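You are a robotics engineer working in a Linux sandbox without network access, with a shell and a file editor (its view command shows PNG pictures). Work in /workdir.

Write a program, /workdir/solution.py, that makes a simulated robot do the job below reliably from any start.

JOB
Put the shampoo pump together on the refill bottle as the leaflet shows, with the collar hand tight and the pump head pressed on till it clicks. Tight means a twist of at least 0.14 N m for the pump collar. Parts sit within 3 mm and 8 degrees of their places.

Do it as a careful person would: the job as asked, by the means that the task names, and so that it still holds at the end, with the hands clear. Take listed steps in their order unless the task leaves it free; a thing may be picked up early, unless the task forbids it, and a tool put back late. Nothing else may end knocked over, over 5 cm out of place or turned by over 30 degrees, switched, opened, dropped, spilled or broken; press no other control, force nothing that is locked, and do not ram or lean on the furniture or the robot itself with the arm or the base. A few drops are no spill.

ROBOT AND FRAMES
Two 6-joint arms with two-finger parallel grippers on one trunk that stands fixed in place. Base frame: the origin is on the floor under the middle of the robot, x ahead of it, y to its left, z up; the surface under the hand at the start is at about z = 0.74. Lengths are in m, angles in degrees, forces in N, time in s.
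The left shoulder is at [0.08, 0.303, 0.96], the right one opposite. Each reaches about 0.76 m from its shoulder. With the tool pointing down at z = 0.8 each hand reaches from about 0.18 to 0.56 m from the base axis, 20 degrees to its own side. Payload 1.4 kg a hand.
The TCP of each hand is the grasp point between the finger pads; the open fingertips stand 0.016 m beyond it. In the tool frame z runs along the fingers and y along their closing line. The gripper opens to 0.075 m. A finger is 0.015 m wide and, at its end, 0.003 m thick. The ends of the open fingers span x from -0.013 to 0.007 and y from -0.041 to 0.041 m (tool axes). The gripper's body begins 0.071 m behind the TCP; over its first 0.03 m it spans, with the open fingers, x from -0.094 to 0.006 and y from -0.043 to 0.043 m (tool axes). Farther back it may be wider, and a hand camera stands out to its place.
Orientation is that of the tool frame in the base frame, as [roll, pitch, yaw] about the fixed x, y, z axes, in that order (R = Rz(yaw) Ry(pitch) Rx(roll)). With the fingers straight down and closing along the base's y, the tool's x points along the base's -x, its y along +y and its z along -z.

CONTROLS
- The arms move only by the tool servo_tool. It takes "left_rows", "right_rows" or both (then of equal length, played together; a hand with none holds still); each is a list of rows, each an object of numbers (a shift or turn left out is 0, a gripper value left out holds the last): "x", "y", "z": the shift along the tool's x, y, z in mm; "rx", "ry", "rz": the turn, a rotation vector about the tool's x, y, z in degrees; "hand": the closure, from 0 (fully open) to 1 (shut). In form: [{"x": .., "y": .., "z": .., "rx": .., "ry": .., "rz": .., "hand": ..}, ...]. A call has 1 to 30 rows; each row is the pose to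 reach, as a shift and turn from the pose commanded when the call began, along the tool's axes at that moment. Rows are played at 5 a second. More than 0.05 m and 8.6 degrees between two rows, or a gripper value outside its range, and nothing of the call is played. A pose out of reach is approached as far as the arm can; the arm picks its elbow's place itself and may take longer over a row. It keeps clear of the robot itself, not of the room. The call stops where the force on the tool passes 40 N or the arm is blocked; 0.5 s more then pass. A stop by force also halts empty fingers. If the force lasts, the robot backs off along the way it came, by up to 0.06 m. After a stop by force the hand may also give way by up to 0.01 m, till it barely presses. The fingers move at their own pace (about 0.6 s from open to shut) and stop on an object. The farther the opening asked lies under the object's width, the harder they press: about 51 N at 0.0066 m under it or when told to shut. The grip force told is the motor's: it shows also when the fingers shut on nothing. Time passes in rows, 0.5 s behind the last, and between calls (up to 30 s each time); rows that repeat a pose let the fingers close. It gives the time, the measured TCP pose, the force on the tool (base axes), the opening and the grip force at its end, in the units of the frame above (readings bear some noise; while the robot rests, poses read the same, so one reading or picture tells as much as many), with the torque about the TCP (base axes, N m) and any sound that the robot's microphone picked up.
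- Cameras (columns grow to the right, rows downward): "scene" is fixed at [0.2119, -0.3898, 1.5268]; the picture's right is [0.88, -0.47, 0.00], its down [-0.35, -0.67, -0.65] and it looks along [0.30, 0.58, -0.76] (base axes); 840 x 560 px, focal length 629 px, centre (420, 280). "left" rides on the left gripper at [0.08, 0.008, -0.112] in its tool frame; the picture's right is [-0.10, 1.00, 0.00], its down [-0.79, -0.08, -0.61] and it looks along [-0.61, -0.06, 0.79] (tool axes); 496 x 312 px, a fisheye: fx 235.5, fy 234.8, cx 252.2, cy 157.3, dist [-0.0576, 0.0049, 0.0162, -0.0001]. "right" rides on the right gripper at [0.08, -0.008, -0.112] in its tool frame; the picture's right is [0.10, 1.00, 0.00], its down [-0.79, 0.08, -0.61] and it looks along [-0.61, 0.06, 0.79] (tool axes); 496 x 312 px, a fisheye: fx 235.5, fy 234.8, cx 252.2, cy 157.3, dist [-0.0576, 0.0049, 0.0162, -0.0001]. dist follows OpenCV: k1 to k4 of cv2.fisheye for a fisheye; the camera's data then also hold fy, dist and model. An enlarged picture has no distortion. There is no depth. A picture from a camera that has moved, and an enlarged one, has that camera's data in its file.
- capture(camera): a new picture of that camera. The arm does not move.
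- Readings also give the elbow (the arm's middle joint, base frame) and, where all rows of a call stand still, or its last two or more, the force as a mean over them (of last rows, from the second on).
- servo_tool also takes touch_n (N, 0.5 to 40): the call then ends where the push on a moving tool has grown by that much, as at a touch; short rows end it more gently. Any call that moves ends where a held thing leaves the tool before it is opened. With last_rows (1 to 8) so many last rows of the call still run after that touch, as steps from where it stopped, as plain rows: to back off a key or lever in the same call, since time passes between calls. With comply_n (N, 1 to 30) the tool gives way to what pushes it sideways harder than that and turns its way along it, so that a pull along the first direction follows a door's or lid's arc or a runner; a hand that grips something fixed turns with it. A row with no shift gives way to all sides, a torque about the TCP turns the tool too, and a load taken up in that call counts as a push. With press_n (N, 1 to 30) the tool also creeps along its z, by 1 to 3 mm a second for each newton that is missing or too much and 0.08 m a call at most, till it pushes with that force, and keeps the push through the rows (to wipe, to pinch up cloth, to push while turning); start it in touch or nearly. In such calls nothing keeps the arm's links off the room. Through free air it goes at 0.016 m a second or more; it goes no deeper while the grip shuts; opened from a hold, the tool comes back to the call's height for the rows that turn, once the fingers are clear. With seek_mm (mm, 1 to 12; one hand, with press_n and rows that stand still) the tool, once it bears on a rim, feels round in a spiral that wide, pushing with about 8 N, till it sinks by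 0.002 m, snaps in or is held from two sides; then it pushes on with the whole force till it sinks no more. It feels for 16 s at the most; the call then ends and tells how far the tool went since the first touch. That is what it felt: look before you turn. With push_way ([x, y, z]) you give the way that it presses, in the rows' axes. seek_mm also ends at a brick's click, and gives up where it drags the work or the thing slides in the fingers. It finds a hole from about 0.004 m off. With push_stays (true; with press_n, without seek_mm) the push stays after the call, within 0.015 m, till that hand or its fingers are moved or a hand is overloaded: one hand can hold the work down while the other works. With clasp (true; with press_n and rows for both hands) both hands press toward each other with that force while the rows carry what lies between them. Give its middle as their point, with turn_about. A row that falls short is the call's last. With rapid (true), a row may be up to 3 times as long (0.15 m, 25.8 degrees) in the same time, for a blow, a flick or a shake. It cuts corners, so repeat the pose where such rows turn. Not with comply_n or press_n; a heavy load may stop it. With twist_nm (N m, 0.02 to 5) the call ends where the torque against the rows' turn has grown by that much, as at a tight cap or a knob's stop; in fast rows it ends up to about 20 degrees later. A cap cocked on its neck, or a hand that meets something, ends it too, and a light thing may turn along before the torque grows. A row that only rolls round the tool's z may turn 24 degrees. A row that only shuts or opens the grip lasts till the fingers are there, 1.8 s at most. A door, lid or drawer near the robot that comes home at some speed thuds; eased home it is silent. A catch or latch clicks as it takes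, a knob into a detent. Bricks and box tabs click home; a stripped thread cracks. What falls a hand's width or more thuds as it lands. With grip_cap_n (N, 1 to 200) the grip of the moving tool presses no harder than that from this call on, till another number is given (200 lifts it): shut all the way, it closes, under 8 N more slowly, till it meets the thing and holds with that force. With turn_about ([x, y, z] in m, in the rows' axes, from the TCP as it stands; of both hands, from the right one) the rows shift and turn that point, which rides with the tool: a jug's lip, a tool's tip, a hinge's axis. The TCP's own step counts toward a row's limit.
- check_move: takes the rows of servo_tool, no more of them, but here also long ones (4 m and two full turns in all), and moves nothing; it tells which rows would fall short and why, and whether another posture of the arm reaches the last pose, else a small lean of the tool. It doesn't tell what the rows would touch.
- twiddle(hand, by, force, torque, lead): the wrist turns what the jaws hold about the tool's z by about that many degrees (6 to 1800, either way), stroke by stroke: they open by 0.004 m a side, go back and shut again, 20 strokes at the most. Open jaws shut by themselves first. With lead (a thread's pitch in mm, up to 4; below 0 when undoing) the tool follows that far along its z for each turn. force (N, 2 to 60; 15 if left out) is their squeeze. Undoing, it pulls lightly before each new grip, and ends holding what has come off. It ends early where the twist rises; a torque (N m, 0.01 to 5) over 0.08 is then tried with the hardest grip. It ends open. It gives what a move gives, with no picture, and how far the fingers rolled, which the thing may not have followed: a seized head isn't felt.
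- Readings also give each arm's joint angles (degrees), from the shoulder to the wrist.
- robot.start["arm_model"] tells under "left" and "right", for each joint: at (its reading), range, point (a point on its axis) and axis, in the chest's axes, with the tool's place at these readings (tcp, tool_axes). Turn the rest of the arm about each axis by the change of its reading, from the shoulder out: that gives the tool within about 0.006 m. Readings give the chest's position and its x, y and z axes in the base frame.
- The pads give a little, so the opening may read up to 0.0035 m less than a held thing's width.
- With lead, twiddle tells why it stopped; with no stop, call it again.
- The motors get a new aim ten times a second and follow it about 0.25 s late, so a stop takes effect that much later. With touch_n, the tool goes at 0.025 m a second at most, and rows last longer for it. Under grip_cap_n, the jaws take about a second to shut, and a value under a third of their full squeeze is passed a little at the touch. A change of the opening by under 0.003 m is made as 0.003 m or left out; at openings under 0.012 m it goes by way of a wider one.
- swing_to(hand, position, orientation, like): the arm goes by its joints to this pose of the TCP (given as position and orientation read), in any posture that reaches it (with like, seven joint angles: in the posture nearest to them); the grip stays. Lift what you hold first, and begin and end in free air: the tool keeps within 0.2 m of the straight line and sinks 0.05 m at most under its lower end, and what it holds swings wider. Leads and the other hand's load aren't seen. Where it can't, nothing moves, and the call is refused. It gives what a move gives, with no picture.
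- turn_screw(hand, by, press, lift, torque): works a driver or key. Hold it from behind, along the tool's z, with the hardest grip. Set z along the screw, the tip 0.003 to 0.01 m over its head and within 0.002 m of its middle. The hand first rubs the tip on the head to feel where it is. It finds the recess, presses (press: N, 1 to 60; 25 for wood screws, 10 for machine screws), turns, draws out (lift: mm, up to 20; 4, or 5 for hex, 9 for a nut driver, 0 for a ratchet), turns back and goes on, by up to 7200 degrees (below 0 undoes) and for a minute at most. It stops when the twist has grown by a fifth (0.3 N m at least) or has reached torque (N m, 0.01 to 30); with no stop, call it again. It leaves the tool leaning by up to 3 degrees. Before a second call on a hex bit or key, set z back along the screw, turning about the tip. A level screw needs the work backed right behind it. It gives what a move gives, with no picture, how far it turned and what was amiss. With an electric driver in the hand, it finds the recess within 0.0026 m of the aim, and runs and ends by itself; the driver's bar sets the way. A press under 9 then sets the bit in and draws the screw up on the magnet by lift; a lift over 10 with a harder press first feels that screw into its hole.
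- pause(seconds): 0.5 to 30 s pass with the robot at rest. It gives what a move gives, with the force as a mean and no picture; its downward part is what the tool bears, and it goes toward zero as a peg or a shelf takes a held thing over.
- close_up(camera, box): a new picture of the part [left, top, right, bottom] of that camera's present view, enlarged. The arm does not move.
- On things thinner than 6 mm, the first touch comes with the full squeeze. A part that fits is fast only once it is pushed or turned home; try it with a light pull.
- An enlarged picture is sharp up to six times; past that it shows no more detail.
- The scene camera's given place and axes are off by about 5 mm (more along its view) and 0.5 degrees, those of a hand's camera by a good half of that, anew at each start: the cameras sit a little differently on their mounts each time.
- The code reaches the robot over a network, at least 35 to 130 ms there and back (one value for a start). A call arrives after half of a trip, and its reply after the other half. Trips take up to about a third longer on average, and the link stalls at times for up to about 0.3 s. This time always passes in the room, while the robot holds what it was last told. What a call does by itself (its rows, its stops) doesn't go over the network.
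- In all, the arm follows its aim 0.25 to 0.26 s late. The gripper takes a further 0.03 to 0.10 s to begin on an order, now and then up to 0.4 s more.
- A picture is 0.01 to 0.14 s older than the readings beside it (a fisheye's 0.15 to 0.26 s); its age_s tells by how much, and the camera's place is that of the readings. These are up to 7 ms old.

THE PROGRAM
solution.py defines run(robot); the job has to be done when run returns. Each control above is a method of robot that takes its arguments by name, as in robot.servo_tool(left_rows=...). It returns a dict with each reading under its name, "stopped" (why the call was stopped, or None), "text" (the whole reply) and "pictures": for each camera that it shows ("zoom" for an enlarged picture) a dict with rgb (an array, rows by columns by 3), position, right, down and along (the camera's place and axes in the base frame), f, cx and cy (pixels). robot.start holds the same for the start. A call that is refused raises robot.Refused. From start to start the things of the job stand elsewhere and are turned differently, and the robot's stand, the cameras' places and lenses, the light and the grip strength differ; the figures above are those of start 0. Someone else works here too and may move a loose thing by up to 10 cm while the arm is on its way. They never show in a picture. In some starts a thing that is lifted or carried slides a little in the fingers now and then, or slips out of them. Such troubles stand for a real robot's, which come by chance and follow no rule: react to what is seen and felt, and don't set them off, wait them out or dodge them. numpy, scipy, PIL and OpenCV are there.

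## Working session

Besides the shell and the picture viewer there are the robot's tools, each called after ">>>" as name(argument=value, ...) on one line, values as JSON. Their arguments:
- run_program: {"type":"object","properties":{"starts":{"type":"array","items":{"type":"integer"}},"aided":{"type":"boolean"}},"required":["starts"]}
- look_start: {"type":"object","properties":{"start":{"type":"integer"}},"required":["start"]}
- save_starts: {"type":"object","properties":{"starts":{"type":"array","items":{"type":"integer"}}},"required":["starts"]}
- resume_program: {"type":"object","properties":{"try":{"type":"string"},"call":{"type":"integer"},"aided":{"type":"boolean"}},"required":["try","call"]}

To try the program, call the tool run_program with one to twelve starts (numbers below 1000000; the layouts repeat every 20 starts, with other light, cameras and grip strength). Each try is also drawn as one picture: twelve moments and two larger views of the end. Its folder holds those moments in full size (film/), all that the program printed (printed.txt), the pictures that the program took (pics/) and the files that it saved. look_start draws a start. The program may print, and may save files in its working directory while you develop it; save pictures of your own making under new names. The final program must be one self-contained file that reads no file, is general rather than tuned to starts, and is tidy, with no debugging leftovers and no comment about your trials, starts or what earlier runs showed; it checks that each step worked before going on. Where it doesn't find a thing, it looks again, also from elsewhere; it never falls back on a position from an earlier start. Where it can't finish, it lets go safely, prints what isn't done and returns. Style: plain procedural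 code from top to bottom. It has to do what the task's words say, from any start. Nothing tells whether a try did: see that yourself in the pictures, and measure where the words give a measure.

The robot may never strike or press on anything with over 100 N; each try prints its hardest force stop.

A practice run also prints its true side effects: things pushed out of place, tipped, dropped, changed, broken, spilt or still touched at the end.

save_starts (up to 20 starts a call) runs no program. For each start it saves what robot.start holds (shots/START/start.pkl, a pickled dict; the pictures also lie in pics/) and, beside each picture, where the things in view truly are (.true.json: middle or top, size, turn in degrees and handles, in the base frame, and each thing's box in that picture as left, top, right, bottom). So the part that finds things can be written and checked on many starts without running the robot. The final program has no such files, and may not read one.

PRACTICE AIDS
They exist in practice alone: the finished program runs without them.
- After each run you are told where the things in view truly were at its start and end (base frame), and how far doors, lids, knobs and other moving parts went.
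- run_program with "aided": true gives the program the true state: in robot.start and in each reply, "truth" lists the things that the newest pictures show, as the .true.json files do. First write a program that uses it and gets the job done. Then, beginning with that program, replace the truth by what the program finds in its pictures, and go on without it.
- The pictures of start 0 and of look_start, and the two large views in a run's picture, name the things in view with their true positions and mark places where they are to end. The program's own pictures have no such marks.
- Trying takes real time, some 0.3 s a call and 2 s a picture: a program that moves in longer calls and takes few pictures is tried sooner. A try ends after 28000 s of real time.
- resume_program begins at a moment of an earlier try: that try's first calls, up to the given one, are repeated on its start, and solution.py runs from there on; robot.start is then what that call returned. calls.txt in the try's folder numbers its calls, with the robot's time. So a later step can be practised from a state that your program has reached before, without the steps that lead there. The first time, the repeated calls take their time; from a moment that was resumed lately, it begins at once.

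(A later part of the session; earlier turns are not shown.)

```bash
cd /workdir; grep -n -m3 -B12 "stops so far" runs/018_start89/log.txt | cut -c1-300 | head -40; for d in runs/017_* runs/018_*; do echo "== $d"; grep -E "label " $d/log.txt | cut -c1-80; grep "TRUTH head" $d/log.txt | tail -1 | cut -c1-120;  grep "TRUTH piston" $d/log.txt | tail -1 | cut -c1-120;  grep "TRUTH bottle" $d/log.txt | tail -1 | cut -c1-120; done
```

```text
33-82 53s   candidate ball <[395. 317. 748.] z[0. 0. 1.] y0> 0.15 <[398.3 319.6 742.2] z[0. 0. 1.] y-0> 0.61
34-82 53s   candidate ball <[ 470.  -281.5  740. ] z[0. 0. 1.] y0> 0.11 <[ 465.8 -282.   739.4] z[-0. -0.  1.] y-0> 0.51
35-82 53s   candidate ball <[687.5  69.5 748. ] z[0. 0. 1.] y0> 0.10 <[688.2  66.7 747.4] z[-0.  0.  1.] y-0> 0.30
36-82 53s found ball <[398.6 319.3 740.4] z[0. 0. 1.] y-0> 0.62
37-82 53s level [ 1.45 -0.2  -0.58] {bottle: -0.62, collar: -0.63, piston: 1.93, seal: 0.22, barrel: -0.86, head: 0.16, spring: -0.20, ball: 0.26}
38-82 53s survey errors {valve board: [ 2.11  0.31 -0.  ], plunger board: [ 1.68  0.74 -0.  ], bottle: [ 0.02 -0.09 -0.47], collar: [-0.74  0.78  1.28], piston: [-0.5  -0.09  1.96], seal: [-1.01  0.14  0.75], barrel: [-0.29 -0.93 -0.46], head: [-0.84 -0.03  0.24], spring: [-0.03 -0.38 -0.2 ], ball: 
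39-82 53s CHECKPOINT survey
40-87 95s refit bottle 0.77 [ 0.26  3.21  0.39 -0.    0.   -0.  ]
41-89 97s refit bottle 0.79 [ 0.02  0.64  0.46 -0.    0.    0.  ]
42-90 99s at grasp [ 1.06  0.54  3.91 -0.24 -0.45  0.24]
43-91 101s gripped 37.10 29.90
44-91 101s carry 10 0
45:93 109s    SAID servo_tool stops so far: 1, the hardest at 40 N | stopped in row 5 (right hand): the force on the tool passed its limit at 40 N (the readings are from after the stop); the commanded pose is now the measured one
46:95 110s    SAID servo_tool stops so far: 1, the hardest at 40 N
47:96 112s    SAID servo_tool stops so far: 1, the hardest at 40 N
== runs/017_start60
516 821s label 259.00 1.2411535 92.76
589 985s label 258.00 1.5637233 -101.00
617 1054s    TRUTH head [372. -26. 917.] tilt 0 yaw -103.00 z [165. 189.] age 0 err [1.16 2.25 1.17] tilt 1.00 
617 1054s    TRUTH piston [376. -11. 890.] tilt 0 yaw -52.00 z [125. 175.] age 0 err [0.34 2.77 1.04] tilt 1.70 
617 1054s    TRUTH bottle [376. -11. 801.] tilt 0 yaw -102.00 z [  0. 122.] age 0 err [-0.03  2.8   1.06] tilt 0.00 
== runs/017_start61
596 943s label 294.00 0.99907875 125.63
633 998s    TRUTH head [385. -12. 917.] tilt 0 yaw -68.00 z [165. 189.] age 0 err [2.74 0.65 0.82] tilt 0.46 
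633 998s    TRUTH piston [379.   2. 890.] tilt 0 yaw -137.00 z [125. 175.] age 0 err [2.03 1.2  1.21] tilt 0.72 
633 998s    TRUTH bottle [378.   2. 801.] tilt 0 yaw -67.00 z [  0. 122.] age 0 err [2.28 0.86 1.21] tilt 0.00 
== runs/017_start62
516 908s label 258.00 1.8207676 88.23
558 1008s label 258.00 1.6277595 -102.00
634 1171s    TRUTH head [375.  -7. 918.] tilt 4 yaw -101.00 z [164. 192.] age 0 err [ 3.44 -0.93  4.33] tilt 5.21 
634 1171s    TRUTH piston [378.   8. 890.] tilt 0 yaw 2.00 z [125. 175.] age 0 err [ 2.34 -0.76  3.56] tilt 0.84 
634 1171s    TRUTH bottle [377.   8. 801.] tilt 0 yaw -101.00 z [  0. 122.] age 0 err [ 2.78 -0.88  3.56] tilt 0.00 
== runs/017_start63
503 915s label 287.00 1.6192898 96.53
540 974s    TRUTH head [377. -12. 917.] tilt 1 yaw -70.00 z [164. 189.] age 0 err [ 1.43 -1.18  2.41] tilt 1.17 
540 974s    TRUTH piston [372.   4. 890.] tilt 1 yaw 92.00 z [125. 175.] age 0 err [ 0.75 -1.37  2.35] tilt 1.67 
540 974s    TRUTH bottle [371.   4. 801.] tilt 0 yaw -75.00 z [  0. 122.] age 0 err [ 1.05 -0.68  2.36] tilt 0.00 
== runs/017_start65
526 892s label 285.00 1.9420657 111.96
669 1140s label 283.00 2.308271 -75.00
807 1316s label 284.00 2.087419 -77.00
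851 1379s    TRUTH head [389. -18. 916.] tilt 3 yaw -77.00 z [163. 190.] age 0 err [ 3.86 -0.97  6.86] tilt 0.73 
851 1379s    TRUTH piston [386.  -2. 890.] tilt 0 yaw 55.00 z [125. 175.] age 0 err [-0.92 -0.8   5.79] tilt 2.24 
851 1379s    TRUTH bottle [385.  -2. 801.] tilt 0 yaw -77.00 z [  0. 122.] age 0 err [ 3.31 -0.96  5.81] tilt 0.00 
== runs/017_start66
487 839s label 253.00 1.5808142 28.51
539 912s    TRUTH head [384.  -9. 917.] tilt 4 yaw -107.00 z [163. 191.] age 0 err [ 2.56 -0.93  3.01] tilt 4.37 
539 912s    TRUTH piston [388.   6. 890.] tilt 0 yaw 175.00 z [125. 175.] age 0 err [ 2.43 -0.38  2.64] tilt 0.40 
539 912s    TRUTH bottle [388.   6. 801.] tilt 0 yaw -106.00 z [  0. 122.] age 0 err [ 1.78 -0.41  2.64] tilt 0.00 
== runs/017_start67
531 948s label 252.00 1.8555977 104.79
570 1007s    TRUTH head [375. -16. 917.] tilt 4 yaw -108.00 z [163. 190.] age 0 err [-2.96  0.49  0.61] tilt 3.18 
570 1007s    TRUTH piston [380.  -1. 890.] tilt 0 yaw -118.00 z [125. 175.] age 0 err [-2.34  0.5   0.46] tilt 1.13 
570 1007s    TRUTH bottle [380.  -2. 801.] tilt 0 yaw -109.00 z [  0. 122.] age 0 err [-2.93  1.06  0.46] tilt 0.00 
== runs/017_start69
571 861s label 255.00 1.9601691 144.58
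665 1072s label 256.00 1.8704381 -105.00
793 1417s label 255.00 2.0095255 -104.00
672 1102s    TRUTH head [394. -16. 917.] tilt 1 yaw -100.00 z [165. 190.] age 0 err [14.15  9.2   7.18] tilt 3.37 
672 1102s    TRUTH piston [397.   0. 890.] tilt 1 yaw -75.00 z [125. 175.] age 0 err [ 3.26 -1.62  1.91] tilt 1.58 
793 1417s    TRUTH bottle [398.   1. 801.] tilt 0 yaw -104.00 z [  0. 122.] age 0 err [-0.61  0.23  3.18] tilt 0.00 
== runs/017_start70
497 802s label 303.00 1.3114371 111.38
540 864s    TRUTH head [398.  -2. 918.] tilt 5 yaw -55.00 z [164. 192.] age 0 err [-1.44 -1.96  2.36] tilt 5.20 
540 864s    TRUTH piston [388.  11. 890.] tilt 1 yaw 137.00 z [125. 175.] age 0 err [-1.27 -0.32  2.11] tilt 1.22 
540 864s    TRUTH bottle [388.  11. 801.] tilt 0 yaw -54.00 z [  0. 122.] age 0 err [-1.86 -2.44  2.12] tilt 0.00 
== runs/017_start73
479 830s label 285.00 1.1614578 137.54
550 917s    TRUTH head [400. -11. 917.] tilt 2 yaw -75.00 z [164. 190.] age 0 err [2.89 0.92 1.82] tilt 1.16 
550 917s    TRUTH piston [396.   5. 890.] tilt 0 yaw -48.00 z [125. 175.] age 0 err [2.15 0.58 1.58] tilt 0.85 
550 917s    TRUTH bottle [396.   5. 801.] tilt 0 yaw -75.00 z [  0. 122.] age 0 err [1.34 0.63 1.58] tilt 0.00 
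== runs/017_start76
517 835s label 274.00 1.2331624 93.21
565 898s    TRUTH head [399.  -9. 917.] tilt 1 yaw -86.00 z [164. 189.] age 0 err [1.45 5.21 5.27] tilt 2.21 
565 898s    TRUTH piston [398.   7. 890.] tilt 0 yaw -5.00 z [125. 175.] age 0 err [0.23 5.16 4.93] tilt 1.34 
565 898s    TRUTH bottle [398.   7. 801.] tilt 0 yaw -85.00 z [  0. 122.] age 0 err [0.92 4.59 4.94] tilt 0.00 
== runs/017_start79
489 830s label 300.00 1.9780807 109.35
536 896s    TRUTH head [400. -16. 917.] tilt 1 yaw -60.00 z [164. 190.] age 0 err [-1.67  1.25  0.87] tilt 1.03 
536 896s    TRUTH piston [392.  -2. 890.] tilt 0 yaw -64.00 z [125. 175.] age 0 err [-1.72  0.2   0.98] tilt 0.30 
536 896s    TRUTH bottle [391.  -2. 801.] tilt 0 yaw -60.00 z [  0. 122.] age 0 err [-1.75  1.05  0.98] tilt 0.00 
== runs/018_start64
531 962s label 267.00 1.9755884 74.11
571 1020s    TRUTH head [384. -19. 917.] tilt 1 yaw -93.00 z [165. 189.] age 0 err [-2.24  0.57  0.08] tilt 1.49 
571 1020s    TRUTH piston [385.  -3. 890.] tilt 0 yaw -120.00 z [125. 175.] age 0 err [-2.4   0.63 -0.01] tilt 0.30 
571 1020s    TRUTH bottle [384.  -3. 801.] tilt 0 yaw -93.00 z [  0. 122.] age 0 err [-2.29  0.46 -0.01] tilt 0.00 
== runs/018_start68
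506 800s label 272.00 0.8111007 83.47
547 858s    TRUTH head [390. -15. 917.] tilt 0 yaw -88.00 z [165. 189.] age 0 err [-1.18  1.79 -0.09] tilt 1.17 
547 858s    TRUTH piston [390.   1. 890.] tilt 0 yaw -82.00 z [125. 175.] age 0 err [ 1.05 -1.8   0.26] tilt 0.53 
547 858s    TRUTH bottle [390.   1. 801.] tilt 0 yaw -93.00 z [  0. 122.] age 0 err [-1.98  1.2   0.26] tilt 0.00 
== runs/018_start71
462 791s label 278.00 1.5429246 144.81
559 980s label 277.00 1.9952648 -82.00
592 1079s    TRUTH head [392. -17. 917.] tilt 5 yaw -83.00 z [162. 191.] age 0 err [-0.77  1.01  0.14] tilt 4.96 
592 1079s    TRUTH piston [390.   0. 890.] tilt 1 yaw -81.00 z [125. 175.] age 0 err [-1.24 -0.11  0.77] tilt 0.82 
592 1079s    TRUTH bottle [389.  -1. 801.] tilt 0 yaw -83.00 z [  0. 122.] age 0 err [-0.89  0.83  0.77] tilt 0.00 
== runs/018_start72
473 776s label 300.00 2.2616982 122.18
526 842s    TRUTH head [387.  -3. 917.] tilt 1 yaw -59.00 z [165. 190.] age 0 err [ 0.82 -0.06  0.17] tilt 1.19 
526 842s    TRUTH piston [379.  11. 890.] tilt 0 yaw 46.00 z [125. 175.] age 0 err [ 0.92 -0.62  0.27] tilt 0.54 
526 842s    TRUTH bottle [379.  11. 801.] tilt 0 yaw -59.00 z [  0. 122.] age 0 err [ 1.11 -0.44  0.27] tilt 0.00 
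== runs/018_start74
530 872s label 275.00 2.3272915 137.70
558 944s label 275.00 2.1857252 -85.00
618 1034s    TRUTH head [396.  -5. 918.] tilt 4 yaw -85.00 z [164. 193.] age 0 err [ 0.7  -0.46  1.15] tilt 4.68 
618 1034s    TRUTH piston [395.  10. 890.] tilt 0 yaw 135.00 z [125. 175.] age 0 err [-0.09 -0.45  1.13] tilt 0.22 
618 1034s    TRUTH bottle [395.  10. 801.] tilt 0 yaw -84.00 z [  0. 122.] age 0 err [-0.6  -0.29  1.13] tilt 0.00 
== runs/018_start75
476 764s label 312.00 1.9772165 179.99
531 829s    TRUTH head [404. -11. 917.] tilt 1 yaw -48.00 z [165. 189.] age 0 err [2.45 1.36 0.54] tilt 0.67 
531 829s    TRUTH piston [394.   1. 890.] tilt 0 yaw -10.00 z [125. 175.] age 0 err [1.76 0.73 0.92] tilt 0.67 
531 829s    TRUTH bottle [394.   1. 801.] tilt 0 yaw -49.00 z [  0. 122.] age 0 err [1.88 0.57 0.92] tilt 0.00 
== runs/018_start77
534 848s label 254.00 1.2876465 143.78
571 902s    TRUTH head [387. -15. 918.] tilt 3 yaw -106.00 z [164. 191.] age 0 err [-2.47  1.75 -0.13] tilt 2.82 
571 902s    TRUTH piston [391.   0. 890.] tilt 0 yaw 11.00 z [125. 175.] age 0 err [-1.83  1.12  0.48] tilt 0.49 
571 902s    TRUTH bottle [391.  -1. 801.] tilt 0 yaw -106.00 z [  0. 122.] age 0 err [-2.18  2.18  0.48] tilt 0.00 
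== runs/018_start78
501 833s label 270.00 2.8618522 147.72
583 1044s label 270.00 2.5992699 -90.00
613 1137s    TRUTH head [386. -15. 917.] tilt 1 yaw -90.00 z [164. 189.] age 0 err [-2.98  2.1  -0.55] tilt 2.24 
613 1137s    TRUTH piston [386.   1. 890.] tilt 0 yaw 4.00 z [125. 175.] age 0 err [ 0.45 -1.19 -0.29] tilt 1.17 
613 1137s    TRUTH bottle [387.   2. 801.] tilt 0 yaw -90.00 z [  0. 122.] age 0 err [-3.7   0.9  -0.29] tilt 0.00 
== runs/018_start80
557 864s label 259.00 1.6660885 86.76
594 917s    TRUTH head [375. -27. 917.] tilt 1 yaw -103.00 z [164. 190.] age 0 err [-1.04  1.76  0.78] tilt 1.07 
594 917s    TRUTH piston [378. -11. 890.] tilt 1 yaw -86.00 z [125. 175.] age 0 err [-0.55  1.62  1.51] tilt 1.34 
594 917s    TRUTH bottle [378. -12. 801.] tilt 0 yaw -102.00 z [  0. 122.] age 0 err [-1.31  2.39  1.51] tilt 0.00 
== runs/018_start85
505 830s label 284.00 1.5631404 123.00
555 903s    TRUTH head [390. -20. 917.] tilt 1 yaw -76.00 z [165. 190.] age 0 err [-1.48  0.88  1.64] tilt 1.26 
555 903s    TRUTH piston [387.  -4. 890.] tilt 1 yaw 14.00 z [125. 175.] age 0 err [-0.78  4.77  1.6 ] tilt 2.22 
555 903s    TRUTH bottle [386.  -4. 801.] tilt 0 yaw -77.00 z [  0. 122.] age 0 err [-1.78  0.21  1.62] tilt 0.00 
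== runs/018_start86
537 802s label 252.00 1.1992255 24.64
586 868s    TRUTH head [385. -10. 917.] tilt 0 yaw -106.00 z [165. 189.] age 0 err [ 1.48 -1.    1.63] tilt 0.25 
586 868s    TRUTH piston [389.   6. 890.] tilt 0 yaw -169.00 z [125. 175.] age 0 err [ 1.87 -1.93  2.08] tilt 0.28 
586 868s    TRUTH bottle [389.   6. 801.] tilt 0 yaw -107.00 z [  0. 122.] age 0 err [ 0.67 -2.04  2.08] tilt 0.00 
== runs/018_start89
566 815s label 255.00 1.649322 141.75
611 872s    TRUTH head [394. -15. 919.] tilt 5 yaw -105.00 z [164. 194.] age 0 err [-1.29  3.21 -0.27] tilt 5.78 
611 872s    TRUTH piston [398.   0. 890.] tilt 0 yaw 129.00 z [125. 175.] age 0 err [-2.05  2.77  0.53] tilt 0.82 
611 872s    TRUTH bottle [398.   0. 801.] tilt 0 yaw -104.00 z [  0. 122.] age 0 err [-2.15  3.07  0.53] tilt 0.00 
```

```bash
cd /workdir; sed -n 40,56p runs/018_start89/log.txt | cut -c1-200; sed -n 90,98p runs/018_start89/calls.txt | cut -c1-200; cat dev/dy.py; python3 dev/dy.py 018 89 90 97 right
```

```text
87 95s refit bottle 0.77 [ 0.26  3.21  0.39 -0.    0.   -0.  ]
89 97s refit bottle 0.79 [ 0.02  0.64  0.46 -0.    0.    0.  ]
90 99s at grasp [ 1.06  0.54  3.91 -0.24 -0.45  0.24]
91 101s gripped 37.10 29.90
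91 101s carry 10 0
93 109s    SAID servo_tool stops so far: 1, the hardest at 40 N | stopped in row 5 (right hand): the force on the tool passed its limit at 40 N (the readings are from after the stop); the commanded po
95 110s    SAID servo_tool stops so far: 1, the hardest at 40 N
96 112s    SAID servo_tool stops so far: 1, the hardest at 40 N
97 112s refit bottle 0.80 [ 1.02 -1.1   0.66  0.    0.   -0.  ]
97 112s CHECKPOINT move_the_bottle_into_reach
98 116s    SAID servo_tool stops so far: 1, the hardest at 40 N
98 116s grasp seal 17.70 [left, <[-0.8  0.8 20.5] z[ 0.12 -0.12 -0.98] y-45>, 37, 53.00] None []
99 119s    SAID servo_tool stops so far: 1, the hardest at 40 N
100 123s    SAID servo_tool stops so far: 1, the hardest at 40 N
101 123s refit seal 0.94 [ 2.42 -0.47 -0.68 -0.29 -0.18  0.  ]
102 124s    SAID servo_tool stops so far: 1, the hardest at 40 N
103 124s refit seal 0.96 [-3.2  -1.73 -0.2   0.05  0.26 -0.  ]
90 99.0 s servo_tool
91 100.9 s servo_tool
92 107.3 s servo_tool
93 108.7 s servo_tool
94 109.5 s swing_to
95 110.4 s servo_tool
96 112.2 s servo_tool
97 112.3 s close_up
98 116.0 s servo_tool
import pickle,sys,numpy as np
np.set_printoptions(precision=1,suppress=True,linewidth=200)
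run,s,a,b,h=sys.argv[1:6]
for c,n,cmd,r in pickle.load(open(f'/workdir/runs/{int(run):03d}_start{s}/dyn.pkl','rb')):
    if int(a)<=c<=int(b): print(c,n,'q',np.delete(r[h+'_joint angles'],2),'cmd',cmd[h],'p',np.array(r[h+'_position'])*1e3,'w%.1f'%(r[h+'_grip_width']*1e3),'F',r[h+'_force'],str(r['stopped'])[:40] if r['stopped'] else '')
90 servo_tool q [31.7 52.4 55.4 49.4 99.5 21. ] cmd [32.1 52.  55.1 49.4 99.5 21.1] p [522.6 -28.7 865.4] w53.0 F [5.6, 3.8, -0.1] 
91 servo_tool q [31.8 52.  55.3 49.8 99.5 20.9] cmd [32.1 52.  55.1 49.4 99.5 21.1] p [521.4 -28.  869.4] w37.1 F [-2.4, -2.6, -0.7] 
92 servo_tool q [ 46.   32.   86.   40.3 104.3  34.9] cmd [ 46.3  30.3  86.   39.3 104.9  35. ] p [391.3  19.5 883.9] w37.1 F [3.1, 4.0, -2.4] 
93 servo_tool q [ 46.   33.3  87.3  39.1 104.3  34.9] cmd [ 46.3  33.8  88.7  36.5 104.8  35.2] p [388.9  16.7 869.1] w37.1 F [0.6, 0.7, 0.4] stopped in row 5 (right hand): the force
94 swing_to q [ 46.   33.3  87.3  39.1 104.3  34.9] cmd [ 46.   33.3  87.2  39.2 104.2  34.9] p [389.   16.6 869.1] w37.1 F [-0.2, 0.4, -0.5] 
95 servo_tool q [ 46.   33.3  87.3  39.1 104.3  34.9] cmd [ 46.   33.3  87.2  39.2 104.2  34.9] p [389.1  16.5 869. ] w59.3 F [-0.5, 0.1, -1.0] 
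96 servo_tool q [ 45.8  31.7  79.2  49.3 104.2  34.8] cmd [ 45.7  30.4  79.6  48.8 104.1  34.6] p [390.2  15.8 913.7] w59.3 F [0.3, -1.1, -1.3] 
```

```bash
cd /workdir; for s in 71 74 77 78; do echo "=== $s"; awk '/tighten_the_collar/{f=1} f' runs/018_start$s/log.txt | cut -c1-200 | grep -v "candidate" | grep -E "PROBLEM|grasp head|again|lowered|straighten|TRUTH (head|piston)|press " | cut -c1-170; done
```

```text
=== 71
463 795s grasp head 31.88 [right, <[ 2.   3.4 -5.8] z[-0.13 -0.22  0.97] y60>, 20, 36.00] [<[ 450.1  -78.4 1018.8] z[0.63 0.78 0.01] y141>, [left, <[-5.1  2.9 25.7] z[ 0.
503 865s   lowered to <[  1.2   1.  173.2] z[-0.  0.  1.] y0> off [ 0.01 -0.43] [-4.60, 3.20, 0.90]
503 865s    TRUTH head [393. -17. 926.] tilt 0 yaw -82.00 z [174. 198.] age 0 
505 868s press 6.00 168.86 [1.50, -0.40, 9.60] 26.70 
506 869s press 8.11 168.28 [1.60, -2.50, 11.50] 26.70 
507 871s press 10.22 167.29 [1.00, -1.00, 13.20] 26.70 
508 872s press 12.33 166.43 [1.40, -1.10, 15.90] 26.70 
509 873s press 14.43 165.44 [2.00, -1.20, 16.70] 26.70 
510 874s press 16.54 164.16 [1.20, -1.40, 19.30] 26.70 
511 876s press 18.65 162.61 [-1.00, -0.50, 20.60] 26.70 
512 877s press 20.76 161.34 [-0.30, 0.00, 22.90] 26.70 
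513 878s press 22.87 160.36 [-0.50, 0.30, 24.20] 26.70 
514 879s press 24.98 157.81 [0.80, -0.80, 26.90] 26.70 
515 880s press 27.09 156.07 [0.10, -0.30, 28.00] 26.70 
516 882s press 29.20 154.09 [2.50, -1.90, 29.70] 26.70 
521 884s   straighten [-2.    0.05 36.12] 0.17 <[ -0.9  -2.  167.1] z[-0.  0.  1.] y0>
521 884s    TRUTH head [390. -16. 920.] tilt 0 yaw -82.00 z [168. 192.] age 0 
521 884s    TRUTH piston [389.  -1. 890.] tilt 6 yaw -80.00 z [124. 177.] age 0 err [ 0.8  -0.87  1.22] tilt 6.05 
524 886s   straighten [-0.43 -0.02 35.9 ] -0.08 <[ -0.7  -0.7 166.9] z[0.01 0.05 1.  ] y-0>
524 886s    TRUTH head [391. -16. 919.] tilt 3 yaw -82.00 z [166. 192.] age 0 
524 886s    TRUTH piston [389.   0. 890.] tilt 3 yaw -80.00 z [125. 176.] age 0 err [ 1.18 -1.25  1.08] tilt 3.90 
536 923s    TRUTH head [393. -17. 919.] tilt 6 yaw -81.00 z [164. 193.] age 0 err [ 0.9  -0.38  0.57] tilt 5.91 
536 923s    TRUTH piston [390.  -1. 890.] tilt 0 yaw -79.00 z [125. 175.] age 0 err [ 0.36 -0.82  1.27] tilt 1.02 
536 923s PROBLEM the head does not sit right
568 1016s    TRUTH head [393. -17. 919.] tilt 6 yaw -81.00 z [164. 193.] age 0 err [-1.01  2.07  0.72] tilt 5.99 
568 1016s    TRUTH piston [390.  -1. 890.] tilt 0 yaw -79.00 z [125. 175.] age 0 err [-1.49  1.86  1.5 ] tilt 0.28 
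569 1044s again 15.59 [right, <[ 3.8 -2.2 26.6] z[-0.3   0.17 -0.94] y-30>, 28, 44.00]
579 1066s press 6.00 165.49 [3.70, 2.40, 5.60] 26.70 
580 1067s press 8.22 164.48 [0.60, 1.10, 7.80] 26.70 
581 1068s press 10.43 163.87 [0.20, -0.40, 11.50] 26.70 
582 1069s press 12.65 163.17 [1.60, 1.10, 13.90] 26.70 
583 1070s press 14.86 162.75 [1.20, 0.70, 16.30] 26.70 
584 1072s press 17.08 160.57 [0.30, -0.10, 17.00] 26.70 snap
587 1073s   straighten [-0.69  0.16 34.96] 0.56 <[ -0.9  -0.7 166. ] z[0.01 0.01 1.  ] y1>
587 1073s    TRUTH head [390. -16. 918.] tilt 1 yaw -83.00 z [166. 191.] age 0 
587 1073s    TRUTH piston [390.   0. 891.] tilt 4 yaw -82.00 z [125. 177.] age 0 err [-2.58  2.    0.36] tilt 2.30 
592 1079s    TRUTH head [392. -17. 917.] tilt 5 yaw -83.00 z [162. 191.] age 0 err [-0.77  1.01  0.14] tilt 4.96 
592 1079s    TRUTH piston [390.   0. 890.] tilt 1 yaw -81.00 z [125. 175.] age 0 err [-1.24 -0.11  0.77] tilt 0.82 
=== 74
531 878s grasp head 11.10 [right, <[-1.  -0.3 27.5] z[ 0.  0. -1.] y-165>, 28, 44.00] None []
534 884s PROBLEM the head is not where it was
564 957s    TRUTH head [ 547. -230.  760.] tilt 0 yaw 43.00 z [ 8. 32.] age 0 err [-1.82 -0.13  3.57] tilt 0.24 
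565 966s grasp head 11.64 [right, <[-1.  -0.3 27.5] z[ 0.  0. -1.] y-165>, 28, 44.00] None []
595 1011s   lowered to <[ -0.3  -0.4 173.3] z[-0.   -0.01  1.  ] y1> off [-0.06  0.04] [-1.30, -0.60, 1.50]
595 1011s    TRUTH head [396.  -6. 926.] tilt 2 yaw -84.00 z [173. 198.] age 0 
597 1014s press 6.00 170.21 [-2.20, -1.40, 7.20] 26.90 
598 1016s press 8.29 167.96 [-0.50, -0.30, 10.50] 26.90 
599 1017s press 10.57 167.21 [-1.20, -0.50, 11.70] 26.90 
600 1018s press 12.86 166.33 [1.20, 1.00, 16.00] 26.90 
601 1019s press 15.14 165.29 [0.40, 0.90, 16.40] 27.20 
602 1020s press 17.43 162.82 [2.80, 1.40, 20.30] 27.20 
603 1022s press 19.71 162.93 [-2.30, -1.30, 21.20] 27.20 
604 1023s press 22.00 157.89 [1.70, -0.40, 22.80] 27.20 snap
607 1025s   straighten [ 0.29 -2.58 33.88] 0.16 <[  2.    0.  164.9] z[-0.    0.01  1.  ] y0>
607 1025s    TRUTH head [397.  -8. 917.] tilt 0 yaw -85.00 z [165. 189.] age 0 
607 1025s    TRUTH piston [395.  10. 890.] tilt 5 yaw 135.00 z [124. 176.] age 0 err [ 1.67 -0.35  1.83] tilt 3.33 
610 1027s   straighten [ 1.3  -1.29 35.37] 0.07 <[  1.1   1.1 166.3] z[-0.06  0.01  1.  ] y0>
610 1027s    TRUTH head [397.  -6. 920.] tilt 3 yaw -85.00 z [166. 193.] age 0 
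610 1027s    TRUTH piston [396.  10. 892.] tilt 1 yaw 135.00 z [126. 177.] age 0 err [-0.79  0.4  -0.81] tilt 1.28 
613 1029s   straighten [ 0.32  0.01 33.97] -0.13 <[ -0.1   0.4 164.9] z[-0.09 -0.01  1.  ] y-0>
613 1029s    TRUTH head [396.  -4. 919.] tilt 5 yaw -85.00 z [164. 193.] age 0 
613 1029s    TRUTH piston [395.  11. 890.] tilt 1 yaw 134.00 z [125. 175.] age 0 err [1.02 0.56 2.18] tilt 0.64 
618 1034s    TRUTH head [396.  -5. 918.] tilt 4 yaw -85.00 z [164. 193.] age 0 err [ 0.7  -0.46  1.15] tilt 4.68 
618 1034s    TRUTH piston [395.  10. 890.] tilt 0 yaw 135.00 z [125. 175.] age 0 err [-0.09 -0.45  1.13] tilt 0.22 
=== 77
535 852s grasp head 13.70 [right, <[ 4.4 -0.  26.6] z[-0.34  0.   -0.94] y-0>, 28, 44.00] None []
554 886s   lowered to <[ -0.7  -0.7 172.7] z[-0.  0.  1.] y0> off [-0.26  0.75] [0.20, -1.20, 2.20]
554 886s    TRUTH head [386. -15. 925.] tilt 0 yaw -106.00 z [173. 198.] age 0 
556 889s press 6.00 168.60 [0.70, 0.60, 7.70] 26.90 
557 890s press 8.11 167.58 [1.30, 1.40, 11.70] 26.90 
558 892s press 10.22 166.61 [-1.60, -0.30, 11.30] 26.90 
559 893s press 12.33 165.59 [0.20, 0.10, 14.50] 26.90 
560 894s press 14.44 161.75 [0.80, 2.10, 15.70] 26.90 snap
563 896s   straighten [-0.31 -1.34 33.71] 0.04 <[  0.8   0.1 164.7] z[-0.01 -0.    1.  ] y0>
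563 896s    TRUTH head [386. -17. 917.] tilt 0 yaw -106.00 z [165. 189.] age 0 
563 896s    TRUTH piston [391.   0. 890.] tilt 3 yaw 11.00 z [125. 176.] age 0 err [-2.88  1.65  1.39] tilt 0.72 
566 897s   straighten [ 0.42 -0.53 35.93] 0.08 <[ -0.    0.6 166.9] z[-0.04 -0.01  1.  ] y0>
566 897s    TRUTH head [387. -16. 920.] tilt 2 yaw -106.00 z [167. 193.] age 0 
566 897s    TRUTH piston [391.   0. 892.] tilt 1 yaw 11.00 z [127. 177.] age 0 err [-2.45  1.43 -1.39] tilt 0.66 
571 902s    TRUTH head [387. -15. 918.] tilt 3 yaw -106.00 z [164. 191.] age 0 err [-2.47  1.75 -0.13] tilt 2.82 
571 902s    TRUTH piston [391.   0. 890.] tilt 0 yaw 11.00 z [125. 175.] age 0 err [-1.83  1.12  0.48] tilt 0.49 
=== 78
502 840s grasp head 15.83 [right, <[ 5.1  2.9 25.7] z[-0.43 -0.25 -0.87] y30>, 28, 44.00] None []
532 882s   lowered to <[ -1.2   0.9 173. ] z[-0.   -0.01  1.  ] y-1> off [ 0.23 -0.23] [-4.20, -3.20, -0.30]
532 882s    TRUTH head [387. -13. 925.] tilt 1 yaw -91.00 z [173. 198.] age 0 
534 885s press 6.00 170.26 [1.00, 1.20, 7.30] 26.90 
535 886s press 8.34 168.37 [-2.40, -0.70, 8.70] 26.90 
536 888s press 10.69 167.28 [1.60, 0.20, 12.80] 26.90 
537 889s press 13.03 166.87 [-0.30, -0.10, 15.00] 26.90 
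538 890s press 15.38 165.48 [1.00, 0.50, 18.90] 26.90 
539 891s press 17.72 164.69 [1.20, 0.80, 19.50] 26.90 
540 892s press 20.06 162.22 [1.10, 1.30, 22.30] 26.90 
541 894s press 22.41 158.44 [-0.70, -0.60, 23.10] 26.90 snap
544 896s   straighten [ 0.51  0.36 33.64] 0.06 <[ -1.    0.5 164.6] z[ 0. -0.  1.] y0>
544 896s    TRUTH head [388. -13. 917.] tilt 1 yaw -90.00 z [165. 189.] age 0 
544 896s    TRUTH piston [388.   3. 890.] tilt 0 yaw 4.00 z [125. 175.] age 0 err [-2.98 -0.15  0.87] tilt 1.23 
557 941s    TRUTH head [387. -18. 916.] tilt 5 yaw -90.00 z [161. 191.] age 0 err [-2.24  2.05 -0.64] tilt 5.18 
557 941s    TRUTH piston [387.   1. 891.] tilt 5 yaw 4.00 z [125. 176.] age 0 err [-1.92  1.11 -1.48] tilt 4.88 
557 941s PROBLEM the head does not sit right
591 1071s    TRUTH head [387. -18. 916.] tilt 5 yaw -90.00 z [161. 191.] age 0 err [-0.95  2.02  0.28] tilt 5.07 
591 1071s    TRUTH piston [387.   1. 891.] tilt 5 yaw 4.00 z [125. 176.] age 0 err [-0.65  0.92 -0.55] tilt 4.63 
592 1106s again 15.87 [right, <[ 4.2  1.1 26.6] z[-0.33 -0.09 -0.94] y15>, 28, 44.00]
602 1127s   straighten [ 0.02 -3.31 33.88] -0.51 <[  2.3   0.1 165. ] z[ 0.09 -0.01  1.  ] y-1>
602 1127s    TRUTH head [387. -18. 916.] tilt 5 yaw -90.00 z [161. 191.] age 0 
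602 1127s    TRUTH piston [387.   0. 890.] tilt 5 yaw 4.00 z [125. 176.] age 0 err [-1.87 -0.25 -0.37] tilt 5.05 
605 1130s   straighten [ 0.26 -1.33 33.95] 0.18 <[  0.7   0.3 165. ] z[ 0.01 -0.02  1.  ] y0>
605 1130s    TRUTH head [387. -15. 917.] tilt 1 yaw -90.00 z [164. 190.] age 0 
605 1130s    TRUTH piston [387.   1. 890.] tilt 1 yaw 4.00 z [125. 175.] age 0 err [-3.    0.42  0.01] tilt 3.85 
608 1132s   straighten [-0.86 -0.04 33.82] 0.06 <[ -0.5  -0.7 164.8] z[-0.02 -0.03  1.  ] y0>
608 1132s    TRUTH head [386. -14. 917.] tilt 1 yaw -90.00 z [165. 190.] age 0 
608 1132s    TRUTH piston [386.   2. 890.] tilt 1 yaw 4.00 z [125. 175.] age 0 err [-3.09  0.47  0.04] tilt 3.00 
613 1137s    TRUTH head [386. -15. 917.] tilt 1 yaw -90.00 z [164. 189.] age 0 err [-2.98  2.1  -0.55] tilt 2.24 
613 1137s    TRUTH piston [386.   1. 890.] tilt 0 yaw 4.00 z [125. 175.] age 0 err [ 0.45 -1.19 -0.29] tilt 1.17 
```

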